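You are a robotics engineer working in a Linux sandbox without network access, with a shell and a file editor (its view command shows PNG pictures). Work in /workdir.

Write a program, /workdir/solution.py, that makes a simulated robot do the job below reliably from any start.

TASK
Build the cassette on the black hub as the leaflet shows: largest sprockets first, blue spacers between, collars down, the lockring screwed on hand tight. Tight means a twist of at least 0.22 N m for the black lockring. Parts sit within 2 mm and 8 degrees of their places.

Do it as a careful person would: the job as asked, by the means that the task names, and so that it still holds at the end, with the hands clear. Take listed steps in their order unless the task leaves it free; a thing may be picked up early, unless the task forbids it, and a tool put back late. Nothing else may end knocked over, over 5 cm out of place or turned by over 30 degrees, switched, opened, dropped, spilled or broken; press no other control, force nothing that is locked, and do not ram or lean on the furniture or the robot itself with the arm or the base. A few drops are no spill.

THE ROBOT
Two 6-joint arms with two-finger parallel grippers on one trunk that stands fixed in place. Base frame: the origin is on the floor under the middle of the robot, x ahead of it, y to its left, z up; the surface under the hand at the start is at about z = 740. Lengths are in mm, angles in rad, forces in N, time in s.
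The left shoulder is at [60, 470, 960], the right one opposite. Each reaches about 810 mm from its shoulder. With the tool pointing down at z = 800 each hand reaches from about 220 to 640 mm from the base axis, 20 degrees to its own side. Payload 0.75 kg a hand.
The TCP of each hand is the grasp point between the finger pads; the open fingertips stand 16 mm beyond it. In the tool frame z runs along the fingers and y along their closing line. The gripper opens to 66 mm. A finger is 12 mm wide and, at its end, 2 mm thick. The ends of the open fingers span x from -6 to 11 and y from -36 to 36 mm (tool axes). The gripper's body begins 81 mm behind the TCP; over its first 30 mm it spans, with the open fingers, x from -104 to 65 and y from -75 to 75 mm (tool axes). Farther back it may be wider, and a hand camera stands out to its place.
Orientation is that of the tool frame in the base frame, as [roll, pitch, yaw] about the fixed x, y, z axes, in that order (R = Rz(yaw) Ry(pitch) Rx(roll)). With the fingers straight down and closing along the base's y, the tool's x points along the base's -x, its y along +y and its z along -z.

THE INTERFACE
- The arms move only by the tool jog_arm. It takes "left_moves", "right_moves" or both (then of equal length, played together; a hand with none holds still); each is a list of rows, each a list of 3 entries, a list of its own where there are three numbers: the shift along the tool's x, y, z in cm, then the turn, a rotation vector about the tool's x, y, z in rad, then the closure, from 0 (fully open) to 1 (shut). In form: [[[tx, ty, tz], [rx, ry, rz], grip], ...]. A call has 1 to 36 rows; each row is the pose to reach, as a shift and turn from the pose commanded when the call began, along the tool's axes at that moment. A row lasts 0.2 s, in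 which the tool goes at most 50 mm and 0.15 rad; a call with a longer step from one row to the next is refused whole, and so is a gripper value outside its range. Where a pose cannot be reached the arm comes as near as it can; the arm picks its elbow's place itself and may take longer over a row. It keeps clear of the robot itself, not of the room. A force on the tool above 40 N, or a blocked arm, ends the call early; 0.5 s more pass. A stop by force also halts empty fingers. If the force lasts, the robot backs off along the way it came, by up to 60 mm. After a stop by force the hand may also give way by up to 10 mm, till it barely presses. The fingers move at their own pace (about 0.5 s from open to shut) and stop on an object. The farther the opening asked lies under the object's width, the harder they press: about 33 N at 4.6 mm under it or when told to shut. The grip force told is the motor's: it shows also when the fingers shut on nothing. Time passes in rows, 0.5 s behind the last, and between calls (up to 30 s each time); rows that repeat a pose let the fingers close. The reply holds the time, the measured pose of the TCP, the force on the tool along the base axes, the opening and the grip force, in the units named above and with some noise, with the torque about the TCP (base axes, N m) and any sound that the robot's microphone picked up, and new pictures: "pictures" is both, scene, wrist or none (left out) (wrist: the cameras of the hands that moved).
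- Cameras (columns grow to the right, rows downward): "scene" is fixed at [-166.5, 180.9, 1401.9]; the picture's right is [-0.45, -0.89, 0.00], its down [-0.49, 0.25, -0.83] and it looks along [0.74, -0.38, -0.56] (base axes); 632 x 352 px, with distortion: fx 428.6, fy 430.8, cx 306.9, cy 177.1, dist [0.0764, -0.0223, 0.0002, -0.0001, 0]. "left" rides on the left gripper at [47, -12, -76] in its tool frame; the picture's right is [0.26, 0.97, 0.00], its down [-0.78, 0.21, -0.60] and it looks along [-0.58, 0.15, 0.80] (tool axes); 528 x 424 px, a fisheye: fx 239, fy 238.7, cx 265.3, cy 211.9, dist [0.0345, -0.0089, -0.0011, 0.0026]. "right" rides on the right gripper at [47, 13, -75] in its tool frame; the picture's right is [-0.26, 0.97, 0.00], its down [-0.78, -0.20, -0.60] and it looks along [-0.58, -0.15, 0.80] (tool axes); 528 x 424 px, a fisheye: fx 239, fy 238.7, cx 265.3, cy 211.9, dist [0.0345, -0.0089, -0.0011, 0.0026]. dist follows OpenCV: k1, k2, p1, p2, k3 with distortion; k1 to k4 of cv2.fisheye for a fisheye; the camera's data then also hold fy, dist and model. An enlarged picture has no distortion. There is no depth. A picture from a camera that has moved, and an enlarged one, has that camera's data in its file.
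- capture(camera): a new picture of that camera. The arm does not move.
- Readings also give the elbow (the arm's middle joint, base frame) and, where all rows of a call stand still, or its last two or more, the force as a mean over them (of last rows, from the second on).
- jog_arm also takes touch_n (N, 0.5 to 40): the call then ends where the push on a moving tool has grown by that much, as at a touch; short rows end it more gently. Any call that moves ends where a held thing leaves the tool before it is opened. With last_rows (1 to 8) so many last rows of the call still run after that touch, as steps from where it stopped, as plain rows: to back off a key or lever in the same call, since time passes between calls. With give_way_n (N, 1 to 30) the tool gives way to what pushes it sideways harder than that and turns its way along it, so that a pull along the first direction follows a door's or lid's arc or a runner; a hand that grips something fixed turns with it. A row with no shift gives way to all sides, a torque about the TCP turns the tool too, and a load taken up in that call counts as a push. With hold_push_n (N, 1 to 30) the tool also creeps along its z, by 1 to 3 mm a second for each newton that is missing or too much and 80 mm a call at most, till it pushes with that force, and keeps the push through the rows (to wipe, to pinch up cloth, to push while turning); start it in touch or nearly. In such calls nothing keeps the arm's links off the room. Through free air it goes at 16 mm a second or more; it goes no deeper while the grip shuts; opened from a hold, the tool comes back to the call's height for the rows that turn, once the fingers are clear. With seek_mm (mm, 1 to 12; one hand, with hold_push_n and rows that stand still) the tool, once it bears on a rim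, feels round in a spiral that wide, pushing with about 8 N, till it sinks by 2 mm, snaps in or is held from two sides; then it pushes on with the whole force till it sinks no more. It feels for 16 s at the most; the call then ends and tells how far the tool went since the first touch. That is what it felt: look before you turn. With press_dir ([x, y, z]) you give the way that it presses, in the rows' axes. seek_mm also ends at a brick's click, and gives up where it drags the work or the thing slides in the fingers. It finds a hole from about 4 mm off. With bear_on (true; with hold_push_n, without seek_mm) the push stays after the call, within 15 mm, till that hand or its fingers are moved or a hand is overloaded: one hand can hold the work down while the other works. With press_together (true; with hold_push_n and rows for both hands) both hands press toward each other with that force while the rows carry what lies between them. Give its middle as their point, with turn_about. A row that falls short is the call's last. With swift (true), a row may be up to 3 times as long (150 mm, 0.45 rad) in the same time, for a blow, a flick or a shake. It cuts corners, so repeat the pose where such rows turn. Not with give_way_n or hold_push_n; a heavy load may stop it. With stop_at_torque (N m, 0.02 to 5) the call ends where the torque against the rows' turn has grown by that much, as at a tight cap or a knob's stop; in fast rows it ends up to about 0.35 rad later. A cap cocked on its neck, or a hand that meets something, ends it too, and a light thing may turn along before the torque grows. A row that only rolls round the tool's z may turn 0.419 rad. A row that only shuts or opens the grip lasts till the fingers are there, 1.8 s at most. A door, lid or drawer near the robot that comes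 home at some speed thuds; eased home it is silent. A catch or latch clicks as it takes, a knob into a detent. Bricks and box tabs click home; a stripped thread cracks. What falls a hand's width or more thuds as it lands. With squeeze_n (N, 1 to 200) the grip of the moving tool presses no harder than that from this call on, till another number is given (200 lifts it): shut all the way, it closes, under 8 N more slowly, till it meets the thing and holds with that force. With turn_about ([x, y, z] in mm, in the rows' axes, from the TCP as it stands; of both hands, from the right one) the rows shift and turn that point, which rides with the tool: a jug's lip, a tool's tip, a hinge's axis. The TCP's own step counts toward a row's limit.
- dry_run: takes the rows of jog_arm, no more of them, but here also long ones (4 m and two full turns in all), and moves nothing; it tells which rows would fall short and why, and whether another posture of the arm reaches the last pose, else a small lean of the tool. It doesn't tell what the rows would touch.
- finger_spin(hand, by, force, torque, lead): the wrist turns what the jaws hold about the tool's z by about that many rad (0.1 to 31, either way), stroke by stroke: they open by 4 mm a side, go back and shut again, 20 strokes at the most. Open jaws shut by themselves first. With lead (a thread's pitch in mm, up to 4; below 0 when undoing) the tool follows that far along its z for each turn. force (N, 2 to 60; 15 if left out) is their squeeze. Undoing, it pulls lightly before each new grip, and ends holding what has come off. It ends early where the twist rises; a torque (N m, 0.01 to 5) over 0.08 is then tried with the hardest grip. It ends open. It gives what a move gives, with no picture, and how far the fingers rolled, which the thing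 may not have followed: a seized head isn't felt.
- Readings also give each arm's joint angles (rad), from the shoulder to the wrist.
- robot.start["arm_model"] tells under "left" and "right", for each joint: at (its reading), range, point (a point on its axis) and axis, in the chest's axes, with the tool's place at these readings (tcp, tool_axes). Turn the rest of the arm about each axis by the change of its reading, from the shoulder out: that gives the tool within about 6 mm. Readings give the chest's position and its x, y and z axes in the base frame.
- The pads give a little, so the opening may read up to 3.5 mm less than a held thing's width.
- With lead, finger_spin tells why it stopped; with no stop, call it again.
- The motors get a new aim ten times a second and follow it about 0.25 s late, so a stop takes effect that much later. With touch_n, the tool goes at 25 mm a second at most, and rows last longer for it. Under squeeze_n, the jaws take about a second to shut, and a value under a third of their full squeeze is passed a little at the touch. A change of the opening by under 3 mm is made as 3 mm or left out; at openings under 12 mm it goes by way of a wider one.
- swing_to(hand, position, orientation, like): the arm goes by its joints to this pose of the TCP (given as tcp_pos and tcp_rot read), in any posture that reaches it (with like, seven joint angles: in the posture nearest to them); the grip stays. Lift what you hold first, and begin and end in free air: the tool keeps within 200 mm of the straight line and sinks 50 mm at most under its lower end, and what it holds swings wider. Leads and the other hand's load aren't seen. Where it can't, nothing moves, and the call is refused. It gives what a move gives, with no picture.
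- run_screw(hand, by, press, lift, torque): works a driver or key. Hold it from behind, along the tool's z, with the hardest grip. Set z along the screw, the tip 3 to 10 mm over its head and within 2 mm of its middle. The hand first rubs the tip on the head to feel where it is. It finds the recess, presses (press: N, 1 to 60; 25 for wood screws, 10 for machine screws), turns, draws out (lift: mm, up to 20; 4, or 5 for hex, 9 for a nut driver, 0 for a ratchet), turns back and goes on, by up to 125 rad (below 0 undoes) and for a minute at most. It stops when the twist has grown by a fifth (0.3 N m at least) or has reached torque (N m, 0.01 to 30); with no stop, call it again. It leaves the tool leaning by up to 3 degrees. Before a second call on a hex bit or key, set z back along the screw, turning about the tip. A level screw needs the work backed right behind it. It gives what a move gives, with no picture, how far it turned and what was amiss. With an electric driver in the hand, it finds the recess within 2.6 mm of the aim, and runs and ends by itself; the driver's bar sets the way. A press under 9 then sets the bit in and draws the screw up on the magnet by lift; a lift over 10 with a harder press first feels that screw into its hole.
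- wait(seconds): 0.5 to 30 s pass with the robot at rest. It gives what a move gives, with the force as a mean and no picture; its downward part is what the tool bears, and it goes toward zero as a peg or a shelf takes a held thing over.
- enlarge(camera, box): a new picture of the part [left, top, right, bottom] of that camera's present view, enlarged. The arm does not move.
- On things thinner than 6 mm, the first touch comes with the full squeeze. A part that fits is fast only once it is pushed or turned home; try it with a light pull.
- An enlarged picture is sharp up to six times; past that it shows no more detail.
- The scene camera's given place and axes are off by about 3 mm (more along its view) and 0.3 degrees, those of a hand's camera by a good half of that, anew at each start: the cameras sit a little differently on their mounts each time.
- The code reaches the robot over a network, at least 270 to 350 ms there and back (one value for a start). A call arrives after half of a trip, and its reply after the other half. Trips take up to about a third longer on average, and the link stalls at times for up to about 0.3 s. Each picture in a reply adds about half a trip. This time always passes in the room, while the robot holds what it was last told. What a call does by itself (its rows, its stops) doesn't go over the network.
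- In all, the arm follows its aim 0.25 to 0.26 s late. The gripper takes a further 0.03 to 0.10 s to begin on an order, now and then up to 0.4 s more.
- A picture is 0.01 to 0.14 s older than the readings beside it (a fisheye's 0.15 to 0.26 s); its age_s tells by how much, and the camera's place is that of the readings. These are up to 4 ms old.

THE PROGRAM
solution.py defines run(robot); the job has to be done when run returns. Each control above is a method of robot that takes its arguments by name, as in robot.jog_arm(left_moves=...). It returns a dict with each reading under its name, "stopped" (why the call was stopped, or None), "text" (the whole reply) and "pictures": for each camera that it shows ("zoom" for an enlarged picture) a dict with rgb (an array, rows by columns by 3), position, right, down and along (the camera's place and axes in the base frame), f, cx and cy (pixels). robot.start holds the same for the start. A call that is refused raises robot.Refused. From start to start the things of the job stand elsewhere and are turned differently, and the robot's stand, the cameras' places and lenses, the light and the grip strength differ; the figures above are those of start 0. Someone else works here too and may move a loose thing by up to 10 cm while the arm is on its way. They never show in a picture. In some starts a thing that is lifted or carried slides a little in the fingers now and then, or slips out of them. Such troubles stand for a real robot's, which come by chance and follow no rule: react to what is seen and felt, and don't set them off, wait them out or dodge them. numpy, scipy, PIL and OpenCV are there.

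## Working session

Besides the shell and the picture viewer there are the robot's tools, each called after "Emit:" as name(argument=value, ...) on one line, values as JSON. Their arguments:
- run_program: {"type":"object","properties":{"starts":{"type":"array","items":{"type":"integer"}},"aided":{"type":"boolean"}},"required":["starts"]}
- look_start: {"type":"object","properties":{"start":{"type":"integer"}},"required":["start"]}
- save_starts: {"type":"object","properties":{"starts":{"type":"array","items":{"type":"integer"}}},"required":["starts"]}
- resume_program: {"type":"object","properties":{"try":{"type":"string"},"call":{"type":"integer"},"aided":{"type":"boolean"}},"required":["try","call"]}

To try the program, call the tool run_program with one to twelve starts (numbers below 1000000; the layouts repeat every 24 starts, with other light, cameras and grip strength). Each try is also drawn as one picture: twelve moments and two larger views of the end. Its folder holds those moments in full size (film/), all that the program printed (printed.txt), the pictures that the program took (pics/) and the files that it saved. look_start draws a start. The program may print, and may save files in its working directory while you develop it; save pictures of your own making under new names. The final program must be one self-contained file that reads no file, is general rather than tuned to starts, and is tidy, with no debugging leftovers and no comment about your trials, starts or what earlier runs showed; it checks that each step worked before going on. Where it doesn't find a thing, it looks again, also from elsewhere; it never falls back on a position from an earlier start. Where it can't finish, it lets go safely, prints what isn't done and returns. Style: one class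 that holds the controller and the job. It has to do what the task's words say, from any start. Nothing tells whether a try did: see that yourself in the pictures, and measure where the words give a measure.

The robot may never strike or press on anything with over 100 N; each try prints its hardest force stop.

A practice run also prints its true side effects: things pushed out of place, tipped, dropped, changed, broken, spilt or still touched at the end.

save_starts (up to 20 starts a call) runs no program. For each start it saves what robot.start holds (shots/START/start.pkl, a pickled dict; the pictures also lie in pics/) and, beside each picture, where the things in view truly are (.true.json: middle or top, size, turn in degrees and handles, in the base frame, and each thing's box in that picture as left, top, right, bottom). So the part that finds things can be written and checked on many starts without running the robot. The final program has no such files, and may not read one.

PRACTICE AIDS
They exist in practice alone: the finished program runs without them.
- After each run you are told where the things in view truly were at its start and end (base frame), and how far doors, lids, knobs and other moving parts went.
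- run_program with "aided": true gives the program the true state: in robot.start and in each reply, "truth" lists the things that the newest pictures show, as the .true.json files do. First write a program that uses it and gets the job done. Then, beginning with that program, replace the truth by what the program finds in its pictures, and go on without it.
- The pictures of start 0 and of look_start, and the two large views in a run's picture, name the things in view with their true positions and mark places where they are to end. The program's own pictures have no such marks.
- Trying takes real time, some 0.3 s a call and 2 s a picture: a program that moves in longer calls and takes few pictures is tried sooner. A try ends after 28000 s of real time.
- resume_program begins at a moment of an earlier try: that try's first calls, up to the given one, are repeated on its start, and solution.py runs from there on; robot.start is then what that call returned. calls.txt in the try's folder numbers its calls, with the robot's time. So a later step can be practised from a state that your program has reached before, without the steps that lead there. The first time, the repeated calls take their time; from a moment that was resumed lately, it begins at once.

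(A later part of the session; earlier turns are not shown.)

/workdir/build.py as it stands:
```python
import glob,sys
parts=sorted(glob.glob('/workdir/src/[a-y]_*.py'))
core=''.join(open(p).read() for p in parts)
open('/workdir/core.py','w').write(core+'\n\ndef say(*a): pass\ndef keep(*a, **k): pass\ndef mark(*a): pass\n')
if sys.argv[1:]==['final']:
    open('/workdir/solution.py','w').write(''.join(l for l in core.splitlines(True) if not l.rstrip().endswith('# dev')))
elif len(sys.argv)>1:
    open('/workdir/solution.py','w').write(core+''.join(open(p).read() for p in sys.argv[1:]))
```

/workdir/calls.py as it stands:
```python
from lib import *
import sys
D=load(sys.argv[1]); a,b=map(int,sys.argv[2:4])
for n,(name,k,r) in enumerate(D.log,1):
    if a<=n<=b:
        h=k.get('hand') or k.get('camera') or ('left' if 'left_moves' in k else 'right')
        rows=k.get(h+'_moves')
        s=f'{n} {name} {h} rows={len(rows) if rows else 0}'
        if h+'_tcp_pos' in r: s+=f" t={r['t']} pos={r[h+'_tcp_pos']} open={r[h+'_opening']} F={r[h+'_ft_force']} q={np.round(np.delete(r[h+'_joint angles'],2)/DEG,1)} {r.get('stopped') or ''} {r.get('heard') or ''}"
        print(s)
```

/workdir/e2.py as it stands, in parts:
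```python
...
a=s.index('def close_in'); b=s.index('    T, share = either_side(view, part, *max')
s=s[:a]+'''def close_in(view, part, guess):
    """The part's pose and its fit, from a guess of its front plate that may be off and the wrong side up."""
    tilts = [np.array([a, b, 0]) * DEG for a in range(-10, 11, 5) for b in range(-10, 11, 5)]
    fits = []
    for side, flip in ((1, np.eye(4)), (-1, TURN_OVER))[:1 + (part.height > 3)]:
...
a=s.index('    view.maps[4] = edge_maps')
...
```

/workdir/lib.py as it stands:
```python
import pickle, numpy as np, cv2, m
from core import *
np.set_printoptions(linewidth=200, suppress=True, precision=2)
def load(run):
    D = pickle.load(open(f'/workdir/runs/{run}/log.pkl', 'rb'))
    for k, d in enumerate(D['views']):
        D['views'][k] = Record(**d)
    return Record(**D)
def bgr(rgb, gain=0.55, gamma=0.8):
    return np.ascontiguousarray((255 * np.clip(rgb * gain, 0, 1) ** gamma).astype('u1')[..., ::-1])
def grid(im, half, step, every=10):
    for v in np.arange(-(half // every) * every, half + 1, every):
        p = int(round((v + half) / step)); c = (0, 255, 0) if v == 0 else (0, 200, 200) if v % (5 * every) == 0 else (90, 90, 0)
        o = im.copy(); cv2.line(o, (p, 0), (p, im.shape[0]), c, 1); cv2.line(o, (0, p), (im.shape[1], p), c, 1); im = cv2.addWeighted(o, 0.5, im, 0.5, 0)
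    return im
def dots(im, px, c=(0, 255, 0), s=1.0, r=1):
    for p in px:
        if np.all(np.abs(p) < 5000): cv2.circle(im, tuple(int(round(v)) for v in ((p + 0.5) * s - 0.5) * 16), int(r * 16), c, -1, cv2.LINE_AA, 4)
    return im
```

```bash
cd /workdir; for r in 148 150 157; do echo "== $r"; grep -n -B7 -A6 "TROUBLE" runs/051_start$r/dev.txt | cut -c1-190; done
```

```text
== 148
204-       off [ 0.46  0.17 -2.77] [-0.17  0.33 -0.  ]
205-  ring [-1.38 -0.78  4.2 ] [0. 0. 1.] 0.65
206-    settled 0 1.41 -0.52
207-  stroke 0 False [0.   0.01] 0.2 17.0
208-    settled 4 0.37 -0.78
209-  stroke 1 False [0.   0.06] 0.2 19.0
210-    settled 0 1.16 1.36
211:TROUBLE the fingers missed the lockring
212-  ring [-1.24 -0.79  3.27] [0. 0. 1.] 0.7
213-    settled 1 1.02 -0.13
214-  stroke 0 False [0.   0.01] -0.2 19.3
215-    settled 1 0.7 -0.78
216-  stroke 1 False [0.   0.04] -0.3 18.2
217-    settled 1 1.42 0.74
== 150
45-  grasp left face True 0.0 1.0 0.66 0.33 36.89 back 0
46-  close [-0.3  -1.79  0.3 ] [ -0.13  -0.1  122.56] 0.61
47-  take left face True 0.0 1.0 0.7 0.32
48-    settled 3 0.64 -0.1
49-  gripped 1.0 30.0 [ 0.18 -0.33  0.  ] [-3.0, 3.7, 0.1]
50-call 139 jog_arm t 309.1 STOP stopped in row 7 (left hand): the held thing left the tool; the commanded pose is now the measured one [] [407.5, 45.3, 865.1] [301.1, -420.1, 1079.3]
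51-  STOP left stopped in row 7 (left hand): the held thing left the tool; the commanded pose is now the measured one [ 0.01  1.85  1.96 -0.54 -3.55  1.02]
52:TROUBLE the 21-tooth sprocket left the fingers
53-  spot [423.55  43.15 745.  ] [420.02  72.92 760.7 ] [-0.39  0.13  0.91] 0.11
54-  spot [353.55  43.15 745.  ] [370.34  32.82 784.4 ] [-0.9   0.41  0.13] 0.16
55-  spot [423.55 -26.85 745.  ] [417.23 -45.22 789.27] [ 0.77 -0.18  0.62] 0.12
56-  spot [423.55 113.15 745.  ] [429.52  96.72 781.29] [-0.3  -0.92  0.25] 0.13
57-  spot [493.55  43.15 745.  ] [455.27  55.17 769.41] [0.31 0.63 0.72] 0.11
58-  spot [353.55 -26.85 745.  ] [364.98 -63.09 766.74] [-0.65  0.2   0.73] 0.11
--
248-    settled 0 0.72 0.75
249-  stroke 6 False [0.   0.02] 1.6 17.1
250-    settled 0 0.8 -0.52
251-  stroke 7 False [0.   0.01] 0.1 17.1
252-    settled 4 0.54 0.6
253-call 507 jog_arm t 1101.1 STOP stopped in row 2 (right hand): the held thing left the tool; the commanded pose is now the measured one [] [299.7, 420.1, 1080.6] [510.7, -106.5, 928.6]
254-  STOP right stopped in row 2 (right hand): the held thing left the tool; the commanded pose is now the measured one [  -8.11   -2.16   -0.41   24.27    0.29 -120.24]
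255:TROUBLE stopped in row 2 (right hand): the held thing left the tool; the commanded pose is now the measured one
256-  ring [-0.19 -0.47  1.79] [ 0. -0.  1.] 0.72
257-    settled 0 0.88 1.44
258-  stroke 0 False [0.   0.04] 1.6 17.6
259-    settled 0 0.56 -0.32
260-  stroke 1 False [0.   0.02] 0.5 17.5
261-    settled 1 0.26 0.93
== 157
140-  grasp left face True 0.0 1.0 0.53 0.34 37.41 back 0
141-  close [-0.01  3.11 -0.14] [-0.25 -0.09 -2.19] 0.52
142-  take left face True 0.0 1.0 0.54 0.34
143-    settled 4 0.48 -0.88
144-  gripped 0.5 33.4 [0.67 0.72 0.76] [-1.4, 2.8, -0.1]
145-call 311 jog_arm t 702.7 STOP stopped in row 11 (left hand): the held thing left the tool; the commanded pose is now the measured one [] [434.1, 77.4, 873.1] [301.2, -420.7, 1079.0]
146-  STOP left stopped in row 11 (left hand): the held thing left the tool; the commanded pose is now the measured one [ 0.04 -0.04  0.31  0.29 -0.36 -0.26]
147:TROUBLE the 15-tooth sprocket left the fingers
148-  spot [447.6   88.56 745.  ] [447.64  90.14 781.73] [ 0.5  -0.86  0.03] 0.49
149-  confirm [448.    89.94 781.62] [ 0.5  -0.86  0.03] 0.57
150-  grasp left face True 0.0 1.0 0.57 0.34 37.63 back 0
151-  close [-0.37 -0.15  0.51] [-0.01 -0.04  0.24] 0.53
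152-  take left face True 0.0 1.0 0.56 0.34
153-    settled 1 0.69 1.91
--
216-  pressed [-0.01 -0.34 -2.58] [-1.0, -0.6, 10.9] 37.4
217-  held [ 0.29  0.91 -0.52] [-0.11 -0.01  0.  ] 0.55 hub [-0.15  0.72 -0.05] 0.34
218-       off [ 0.31  0.78 -3.16] [-0.37  0.09  0.11]
219-  ring [-1.18 -0.57  4.2 ] [0. 0. 1.] 0.68
220-    settled 0 0.93 0.5
221-  stroke 0 False [0.   0.07] 0.1 17.7
222-    settled 2 0.85 0.75
223:TROUBLE the fingers missed the lockring
224-  ring [-1.07 -0.5   3.77] [0. 0. 1.] 0.65
225-    settled 5 0.67 1.31
226-  stroke 0 False [0.   0.02] -0.8 18.3
227-    settled 2 0.76 -0.59
228-  stroke 1 False [0.   0.01] 0.7 18.8
229-    settled 2 0.76 1.01
--
232-    settled 0 0.32 0.25
233-  stroke 3 False [ 0.   -0.01] 0.2 18.8
234-    settled 0 0.38 0.55
235-  stroke 4 False [0.   0.07] 0.2 18.4
236-    settled 1 0.58 0.92
237-call 494 jog_arm t 1076.3 STOP stopped in row 3 (right hand): the held thing left the tool; the commanded pose is now the measured one [] [300.5, 421.1, 1080.3] [510.6, -106.1, 926.8]
238-  STOP right stopped in row 3 (right hand): the held thing left the tool; the commanded pose is now the measured one [ 0.02 -0.05 -0.78 -0.15  0.65  0.29]
239:TROUBLE stopped in row 3 (right hand): the held thing left the tool; the commanded pose is now the measured one
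240-  ring [-1.05 -0.68  2.47] [-0.  0.  1.] 0.68
241-    settled 3 0.97 0.95
242-  stroke 0 False [0.   0.04] -0.1 18.7
243-    settled 0 0.25 -0.04
244-  stroke 1 False [0.   0.01] 0.7 19.0
245-    settled 0 0.36 -0.64
```

```bash
cd /workdir && cat t_scan.py; python3 t_scan.py 051 2>&1 | tail -40; grep -c " seat " runs/051_*/dev.txt; grep -h "stroke.*True" runs/051_*/dev.txt | cut -c1-220
```

```text
from lib import *
import pickle,glob,sys,re
for d in sorted(glob.glob('runs/'+sys.argv[1]+'*')):
    run=d[5:]; D=load(run)
    states=sorted(int(re.findall(r'state_(\d+)',f)[0]) for f in glob.glob(d+'/state_*.pkl'))
    out=[]; cur=None
    for n,(name,k,r) in enumerate(D.log,1):
        if n<=states[0] or 'left_tcp_pos' not in r: continue
        nxt=next((s for s in states if s>=n),states[-1])
        if cur!=nxt:
            cur=nxt; j=CassetteJob.__new__(CassetteJob); vars(j).update(pickle.load(open(f'{d}/state_{cur}.pkl','rb')))
        for h in SIDE:
            if h+'_moves' not in k: continue
            q=read_joints(h,r); B=arm_balls(h,q,j.errors[h],r[h+'_opening'])
            for p in j.parts:
                if p.state=='home':
                    pb=part_balls(p,p.pose); dd=cdist(B[:,:3],pb[:,:3])-pb[:,3]-B[:,3:]
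                    if dd.min()<3: out.append(f'{n}{h[0]}:{p.name[:5]}:{dd.min():.0f}(b{dd.min(1).argmin()})')
    print(run,' '.join(out)[:400])
051_start148 
051_start149 
051_start150 
051_start151 
051_start152 
051_start153 
051_start154 
051_start155 
051_start156 
051_start157 
051_start158 
051_start159 
runs/051_start148/dev.txt:10
runs/051_start149/dev.txt:10
runs/051_start150/dev.txt:10
runs/051_start151/dev.txt:12
runs/051_start152/dev.txt:10
runs/051_start153/dev.txt:10
runs/051_start154/dev.txt:10
runs/051_start155/dev.txt:10
runs/051_start156/dev.txt:10
runs/051_start157/dev.txt:10
runs/051_start158/dev.txt:10
runs/051_start159/dev.txt:10
  stroke 9 True [0.   0.34 0.48] 2.4 33.3
  stroke 10 True [0.   0.3  0.3  0.39 0.32 0.29 0.39 0.46] 0.3 29.3
  stroke 4 True [0.   0.24 0.35 0.44] 2.2 29.9
  stroke 10 True [0.   0.16 0.29 0.28 0.32 0.18 0.15 0.17 0.24 0.24 0.16 0.14 0.2  0.23 0.23 0.09 0.08 0.2  0.23 0.17 0.13 0.28 0.32 0.38 0.36 0.22 0.32 0.09 0.26] 2.3 20.8
  stroke 10 True [ 0.    0.08  0.11  0.13  0.15 -0.03  0.06  0.08  0.07  0.07  0.06  0.07 -0.04  0.08  0.1   0.12  0.1   0.07  0.05  0.1   0.11  0.02  0.06  0.06  0.14  0.11  0.19  0.07  0.2 ] 0.1 33.4
  stroke 11 True [0.   0.12 0.19 0.13 0.12 0.15 0.18 0.2  0.17 0.18 0.23 0.29 0.29 0.29 0.24 0.21 0.33 0.29 0.33 0.32 0.3  0.34 0.41 0.41 0.33 0.34 0.38 0.27 0.44] 0.0 33.1
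  stroke 11 True [0.   0.3  0.18 0.2  0.31 0.38 0.24 0.15 0.19 0.27 0.22 0.19 0.18 0.33 0.33 0.24 0.13 0.17 0.23 0.26 0.21 0.21 0.32 0.38 0.32 0.15 0.2  0.31 0.29] -0.3 23.1
  stroke 11 True [0.  0.5] 2.6 32.8
  stroke 10 True [ 0.    0.   -0.01  0.01 -0.01 -0.   -0.01 -0.02 -0.02 -0.03 -0.05 -0.02 -0.06 -0.05 -0.01  0.03  0.02  0.01  0.    0.04  0.06  0.06  0.02  0.06  0.11  0.14  0.11  0.09  0.13] 1.2 33.2
  stroke 11 True [0.   0.06 0.07 0.09 0.14 0.21 0.23 0.19 0.24 0.27 0.19 0.25 0.3  0.29 0.37 0.36 0.33 0.4  0.42 0.45] 0.0 33.2
  stroke 12 True [0.   0.21 0.28 0.3  0.37 0.27 0.13 0.31 0.34 0.42] -1.0 30.9
  stroke 4 True [0.   0.35 0.32 0.4  0.43] 2.2 32.1
  stroke 10 True [ 0.    0.01  0.03  0.05  0.09  0.03  0.03  0.03  0.03 -0.    0.07  0.06  0.03  0.04  0.    0.04  0.06  0.01  0.01  0.02  0.09 -0.03  0.01  0.08  0.04 -0.01  0.07  0.06 -0.01] -0.2 28.1
  stroke 11 True [ 0.   -0.03  0.12  0.11  0.08  0.13  0.15  0.14  0.16  0.11  0.14  0.18  0.19  0.21  0.24  0.22  0.22  0.25  0.22  0.25  0.27  0.28  0.25  0.3   0.28  0.38  0.39  0.4   0.39] 0.7 28.6
  stroke 10 True [0.   0.17 0.16 0.21 0.26 0.35 0.4  0.41 0.4  0.34 0.18 0.24 0.39 0.28 0.29 0.3  0.47] 0.5 26.9
```

```bash
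cd /workdir && python3 calls.py 051_start150 498 508 | cut -c1-175; python3 calls.py 051_start157 462 472 | cut -c1-175;  python3 calls.py 051_start157 488 495 | cut -c1-175; python3 calls.py 051_start148 432 450 | cut -c1-175
```

```text
498 jog_arm right rows=3 t=1083.3 pos=[511.4, -109.5, 918.3] open=37.9 F=[-14.7, -8.8, -2.9] q=[ 34.5  46.6  45.3  12.   83.1 -60.7]  
499 jog_arm right rows=17 t=1087.6 pos=[511.5, -109.1, 918.1] open=37.9 F=[-12.1, -11.6, 0.1] q=[ 42.8  46.2  46.1 -12.2  82.3  59.7]  
500 jog_arm right rows=3 t=1089.1 pos=[510.4, -108.2, 917.5] open=51.8 F=[-6.3, -4.8, -3.2] q=[ 42.9  46.3  45.9 -12.   82.5  59.9]  
501 jog_arm right rows=19 t=1093.9 pos=[511.5, -108.7, 921.9] open=51.8 F=[6.2, 3.9, 2.0] q=[ 34.6  46.2  45.3  11.9  83.  -60.6]  
502 jog_arm right rows=1 t=1095.1 pos=[511.4, -108.7, 916.0] open=51.8 F=[2.8, 1.9, 0.5] q=[ 34.6  46.2  46.5  11.9  81.8 -60.8]  
503 jog_arm right rows=1 t=1096.2 pos=[511.1, -108.8, 916.1] open=51.8 F=[-5.9, -4.5, -2.0] q=[ 34.6  46.2  46.4  11.9  82.  -60.8]  
504 jog_arm right rows=1 t=1097.2 pos=[511.1, -108.7, 916.3] open=51.8 F=[-5.3, -4.1, -2.8] q=[ 34.6  46.2  46.4  11.9  82.  -60.8]  
505 jog_arm right rows=1 t=1098.3 pos=[511.4, -108.3, 918.9] open=51.8 F=[-6.3, -5.0, -1.9] q=[ 34.7  46.2  45.9  11.9  82.4 -60.7]  
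506 jog_arm right rows=3 t=1099.8 pos=[511.2, -106.7, 922.7] open=37.7 F=[-11.0, -8.1, -0.4] q=[ 34.8  46.3  45.1  11.9  83.  -60.6]  
507 jog_arm right rows=17 t=1101.1 pos=[510.7, -106.5, 928.6] open=13.9 F=[-13.8, -9.4, -3.4] q=[ 34.9  45.3  45.7  11.6  82.5 -59.9] stopped in row 2 (right hand): the held t
508 swing_to right rows=0 t=1102.2 pos=[510.6, -106.8, 929.8] open=0.0 F=[-9.9, -6.7, -3.8] q=[ 34.9  45.3  45.5  11.7  82.9 -59.9]  
462 enlarge right rows=0
463 jog_arm right rows=1 t=1005.1 pos=[509.8, -105.9, 924.2] open=51.7 F=[4.9, 2.9, -1.2] q=[ 34.8  45.1  47.1  12.2  81.2 -62. ]  
464 jog_arm right rows=1 t=1006.2 pos=[509.8, -105.9, 924.4] open=51.7 F=[4.5, 3.7, -0.2] q=[ 34.8  45.1  47.1  12.2  81.2 -62. ]  
465 jog_arm right rows=1 t=1007.2 pos=[510.5, -105.7, 924.3] open=51.7 F=[12.2, 8.0, 2.5] q=[ 34.8  45.   47.1  12.2  81.1 -62. ]  
466 jog_arm right rows=1 t=1008.4 pos=[508.9, -105.7, 919.0] open=51.7 F=[1.9, -0.1, -0.5] q=[ 34.8  45.   48.3  12.5  80.3 -62.2]  
467 jog_arm right rows=1 t=1009.4 pos=[508.6, -106.2, 923.1] open=51.7 F=[-9.5, -6.5, -4.0] q=[ 34.8  45.   47.4  12.4  81.2 -62.2]  
468 jog_arm right rows=3 t=1010.9 pos=[509.9, -106.7, 923.2] open=37.6 F=[-12.3, -6.6, -4.6] q=[ 34.8  45.   47.4  12.2  81.1 -62.2]  
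469 jog_arm right rows=17 t=1015.1 pos=[510.5, -107.0, 922.4] open=37.6 F=[-10.8, -11.7, -0.8] q=[ 42.9  44.7  48.2 -11.9  80.3  58.7]  
470 jog_arm right rows=3 t=1016.5 pos=[509.9, -107.1, 921.1] open=51.7 F=[3.4, 4.3, 0.2] q=[ 42.9  44.9  48.  -11.7  80.5  58.9]  
471 jog_arm right rows=19 t=1021.2 pos=[510.0, -106.5, 920.2] open=51.7 F=[3.0, 2.3, 0.2] q=[ 34.7  45.1  47.9  12.5  80.6 -62.2]  
472 jog_arm right rows=1 t=1022.3 pos=[508.6, -107.8, 920.0] open=51.7 F=[3.8, 2.7, -3.4] q=[ 34.7  45.1  47.8  12.4  81.1 -62.1]  
488 jog_arm right rows=19 t=1061.4 pos=[509.2, -106.1, 921.9] open=51.7 F=[-0.1, 0.3, -0.6] q=[ 34.8  44.8  48.1  12.5  80.5 -62.4]  
489 jog_arm right rows=3 t=1062.9 pos=[510.4, -106.4, 921.9] open=37.4 F=[-6.0, -4.0, -0.7] q=[ 34.7  44.8  48.1  12.4  80.3 -62.4]  
490 jog_arm right rows=17 t=1067.1 pos=[510.6, -107.3, 921.1] open=37.4 F=[-9.6, -10.6, 0.2] q=[ 42.8  44.5  48.7 -11.9  79.8  58.5]  
491 jog_arm right rows=3 t=1068.6 pos=[510.5, -106.1, 923.7] open=52.4 F=[5.9, 5.3, 1.5] q=[ 42.9  44.6  48.1 -11.6  80.2  58.1]  
492 jog_arm right rows=19 t=1073.2 pos=[510.2, -105.8, 923.3] open=52.4 F=[6.5, 4.2, 2.8] q=[ 34.7  44.9  47.7  12.5  80.6 -62.3]  
493 jog_arm right rows=1 t=1074.3 pos=[510.0, -106.2, 922.3] open=52.4 F=[0.4, 0.3, 2.1] q=[ 34.7  44.9  47.9  12.5  80.5 -62.3]  
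494 jog_arm right rows=3 t=1076.3 pos=[510.6, -106.1, 926.8] open=8.1 F=[-3.9, -2.9, -1.7] q=[ 34.8  44.8  47.1  12.3  81.2 -62. ] stopped in row 3 (right hand): the held thin
495 swing_to right rows=0 t=1077.4 pos=[510.6, -106.2, 926.9] open=0.2 F=[1.5, 0.2, 0.3] q=[ 34.8  44.8  47.1  12.3  81.3 -62. ]  
432 jog_arm right rows=3 t=929.0 pos=[510.3, -107.4, 924.4] open=28.1 F=[7.8, 4.9, 7.9] q=[ 35.3  45.6  45.9  10.2  82.4 -62.1]  
433 jog_arm right rows=3 t=930.5 pos=[509.6, -107.9, 924.6] open=39.8 F=[-9.9, -6.8, -3.2] q=[ 35.4  45.5  45.9  10.1  82.6 -62.1]  
434 jog_arm right rows=11 t=933.6 pos=[508.8, -115.2, 952.1] open=39.8 F=[-3.3, -2.2, -3.1] q=[ 34.9  44.1  43.3   9.9  86.9 -61.5]  
435 jog_arm right rows=3 t=935.0 pos=[508.3, -115.3, 949.3] open=51.9 F=[15.6, 10.6, 4.7] q=[ 35.   44.   43.9   9.8  86.4 -61.5]  
436 jog_arm right rows=15 t=939.0 pos=[510.7, -106.4, 944.5] open=51.9 F=[12.1, 9.3, 2.8] q=[39.4 39.  54.1 -1.6 74.2 -2.2]  
437 jog_arm right rows=11 t=942.1 pos=[509.7, -104.5, 918.1] open=51.9 F=[-1.3, -1.0, -2.3] q=[39.6 39.8 57.7 -1.6 69.7 -1.9]  
438 jog_arm right rows=11 t=945.1 pos=[509.6, -107.2, 920.8] open=51.9 F=[-5.9, -4.9, -1.2] q=[ 35.3  45.7  46.3  10.5  82.1 -62.5]  
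439 enlarge right rows=0
440 jog_arm right rows=1 t=946.8 pos=[510.8, -106.6, 919.1] open=51.9 F=[1.0, -0.3, 1.9] q=[ 35.3  45.7  46.7  10.5  81.4 -62.5]  
441 jog_arm right rows=3 t=948.3 pos=[510.7, -106.2, 918.2] open=37.8 F=[14.9, 11.2, 6.8] q=[ 35.3  45.7  47.   10.6  81.  -62.5]  
442 jog_arm right rows=17 t=952.6 pos=[512.0, -107.1, 919.7] open=37.8 F=[-11.4, -12.9, -0.2] q=[ 43.4  45.6  47.3 -13.7  80.8  58.3]  
443 jog_arm right rows=3 t=954.0 pos=[511.0, -106.1, 917.5] open=51.9 F=[0.6, 0.9, -1.0] q=[ 43.5  46.   46.9 -13.7  81.2  58.2]  
444 jog_arm right rows=19 t=958.7 pos=[508.7, -106.9, 916.8] open=51.9 F=[-5.2, -3.7, -2.7] q=[ 35.4  45.7  47.2  10.6  81.5 -62.5]  
445 jog_arm right rows=1 t=959.9 pos=[509.2, -106.9, 918.5] open=51.9 F=[-15.3, -10.2, -3.5] q=[ 35.4  45.7  46.8  10.6  81.6 -62.5]  
446 jog_arm right rows=3 t=961.4 pos=[510.5, -107.4, 918.2] open=37.8 F=[-6.3, -4.5, 0.1] q=[ 35.2  45.7  46.9  10.6  81.4 -62.5]  
447 jog_arm right rows=17 t=965.7 pos=[511.3, -106.8, 919.8] open=37.8 F=[-12.5, -12.6, -0.3] q=[ 43.5  45.6  47.2 -13.9  81.1  58.1]  
448 jog_arm right rows=3 t=967.1 pos=[510.7, -106.5, 920.6] open=51.9 F=[2.7, 2.4, 0.3] q=[ 43.6  45.6  47.  -13.9  81.4  58.3]  
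449 jog_arm right rows=19 t=971.8 pos=[509.3, -106.6, 921.2] open=51.9 F=[-13.9, -9.7, -3.1] q=[ 35.3  45.9  45.9  10.6  82.5 -62.5]  
450 jog_arm right rows=1 t=973.0 pos=[511.1, -105.8, 919.7] open=51.9 F=[17.4, 11.2, 2.5] q=[ 35.3  45.8  46.3  10.5  81.5 -62.4]  
```

```bash
cd /workdir && python3 build.py final && awk 'length>120' solution.py | wc -l; grep -n "say(\|keep(\|mark(\|# dev\|pickle\|open(" solution.py; python3 -m pyflakes solution.py 2>&1 | head; wc -l solution.py; grep -n "#" solution.py | cut -c1-150
```

```text
0
python3.13: No module named pyflakes
2068 solution.py
23:# ---------------------------------------------------------------- poses and least squares
110:# ---------------------------------------------------------------- arms
118:# Errors of an arm: joint zeros (6), bending under weight (2), base pose (6) and camera mount (6).
221:# ---------------------------------------------------------------- pictures
316:# ---------------------------------------------------------------- the boards and the hub's foot on the bench
321:SHADED_EDGE = 3.0  # the lowest millimetres of a slab's side are too dark to show its colour
446:# ---------------------------------------------------------------- the parts, in the leaflet's order
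455:BACKWARD = np.array([0.0, 0.0, -1.0])  # in the tool's axes
456:TOUCH_DOWN = 2.5  # how far the fingertips aim under a surface that they are to rest on
457:# The leans of a grasp from above, in degrees, and their worth.
506:# A grasp has the tool's pose T in the part's frame, the width between the shut and between the open fingers, and
507:# the shift back, in the tool's axes, that frees them.  With one marked own, the part's hand can slide it on the hub.
609:# ---------------------------------------------------------------- room to move
617:KEEP_OUT = [[0, 0, 0, 175, 600, 0, 835],  # the robot's stand and the feet of its arms
620:            [400, -760, 0, 600, 100, 0, 2000],  # the wall on the right
621:            [625, 300, 0, 55, 75, 0, 775],  # the next workplace: its tray, its hub and its parts
697:# ---------------------------------------------------------------- outlines of the hub and the parts
698:# An outline is an array of edge points, each with its place, its tangent and the normals of its two faces.
822:# ---------------------------------------------------------------- finding a known outline in a picture
1015:# ---------------------------------------------------------------- the robot and the job
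1017:# How far each joint hangs from its aim at rest, and how far it trails while it moves.
1020:# Within its friction a joint creeps toward its aim, with these time constants (s).
1023:GOOD_FIT = 0.25  # the share of an outline that a picture has to confirm
1024:STROKE = 55  # degrees that the hand turns to either side when it screws
1025:TIGHT = 0.42  # N m at the wrist at which screwing stops
1026:TIGHT_ENOUGH = 0.29  # N m at the wrist, whose own friction is part of it, for a grip that slips sooner
1027:POOR_GRASP = 0.004  # the score under which a part may be drawn to a better place
1028:BEAR_DOWN = 8.0  # how much lower the soft arm aims to press on a part that it draws
1029:MEETING_POINT = np.array([340.0, -20.0, 930.0])  # where a part changes hands
1052:    # ------------------------------------------------------------ moving
1194:    # ------------------------------------------------------------ keeping clear of things
1282:    # ------------------------------------------------------------ looking
1347:    # ------------------------------------------------------------ finding the things on the bench
1428:    # ------------------------------------------------------------ searching for a part
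1486:    # ------------------------------------------------------------ picking a part up
1491:        others.balls[:, 3] += 3  # the hand is pushed about while it feels for the splines
1517:        best, detour = None, 0.1 if hand == part.hand else 0.2  # the worth of a grasp that asks for a change of hands
1691:            part.state = "lost"  # a grasp that fails may move it
1701:    # ------------------------------------------------------------ changing hands
1734:        holding, arm.holding = arm.holding, (-np.inf, np.inf)  # the taker's grip may ease the giver's
1761:    # ------------------------------------------------------------ sliding a part on
1864:        floor = self.release_level(part) + (2.0 if part.hand == "left" else 0.5)  # the left hand tends to sink on
1942:    # ------------------------------------------------------------ screwing the lockring on
2000:    # ------------------------------------------------------------ the job
```

```bash
cd /workdir && python3 - <<'EOF'
import ast,re,builtins
src=open('solution.py').read(); tree=ast.parse(src)
names=[n.name for n in ast.walk(tree) if isinstance(n,ast.FunctionDef)]+[t.id for n in tree.body if isinstance(n,ast.Assign) for t in n.targets if isinstance(t,ast.Name)]+[a.asname or a.name for n in tree.body if isinstance(n,(ast.Import,ast.ImportFrom)) for a in n.names]
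print('unused',[n for n in set(names) if len(re.findall(r'\b'+n+r'\b',src))<2])
stored={n.id for n in ast.walk(tree) if isinstance(n,ast.Name) and isinstance(n.ctx,ast.Store)}|{a.arg for n in ast.walk(tree) if isinstance(n,ast.arguments) for a in n.args+n.kwonlyargs+[x for x in (n.vararg,n.kwarg) if x]}|set(names)|set(dir(builtins))|{n.name for n in ast.walk(tree) if isinstance(n,(ast.ClassDef,ast.ExceptHandler))}
print('undefined',{n.id for n in ast.walk(tree) if isinstance(n,ast.Name)}-stored)
for f in ast.walk(tree):
    if isinstance(f,ast.FunctionDef):
        st={n.id for n in ast.walk(f) if isinstance(n,ast.Name) and isinstance(n.ctx,ast.Store)}|{a.arg for a in f.args.args}; ld={n.id for n in ast.walk(f) if isinstance(n,ast.Name) and isinstance(n.ctx,ast.Load)}
        if st-ld-{'_'}: print(f.name,'unused locals',st-ld-{'_'})
EOF
cp solution.py final_v1.py
```

```text
unused ['__init__']
undefined set()
```

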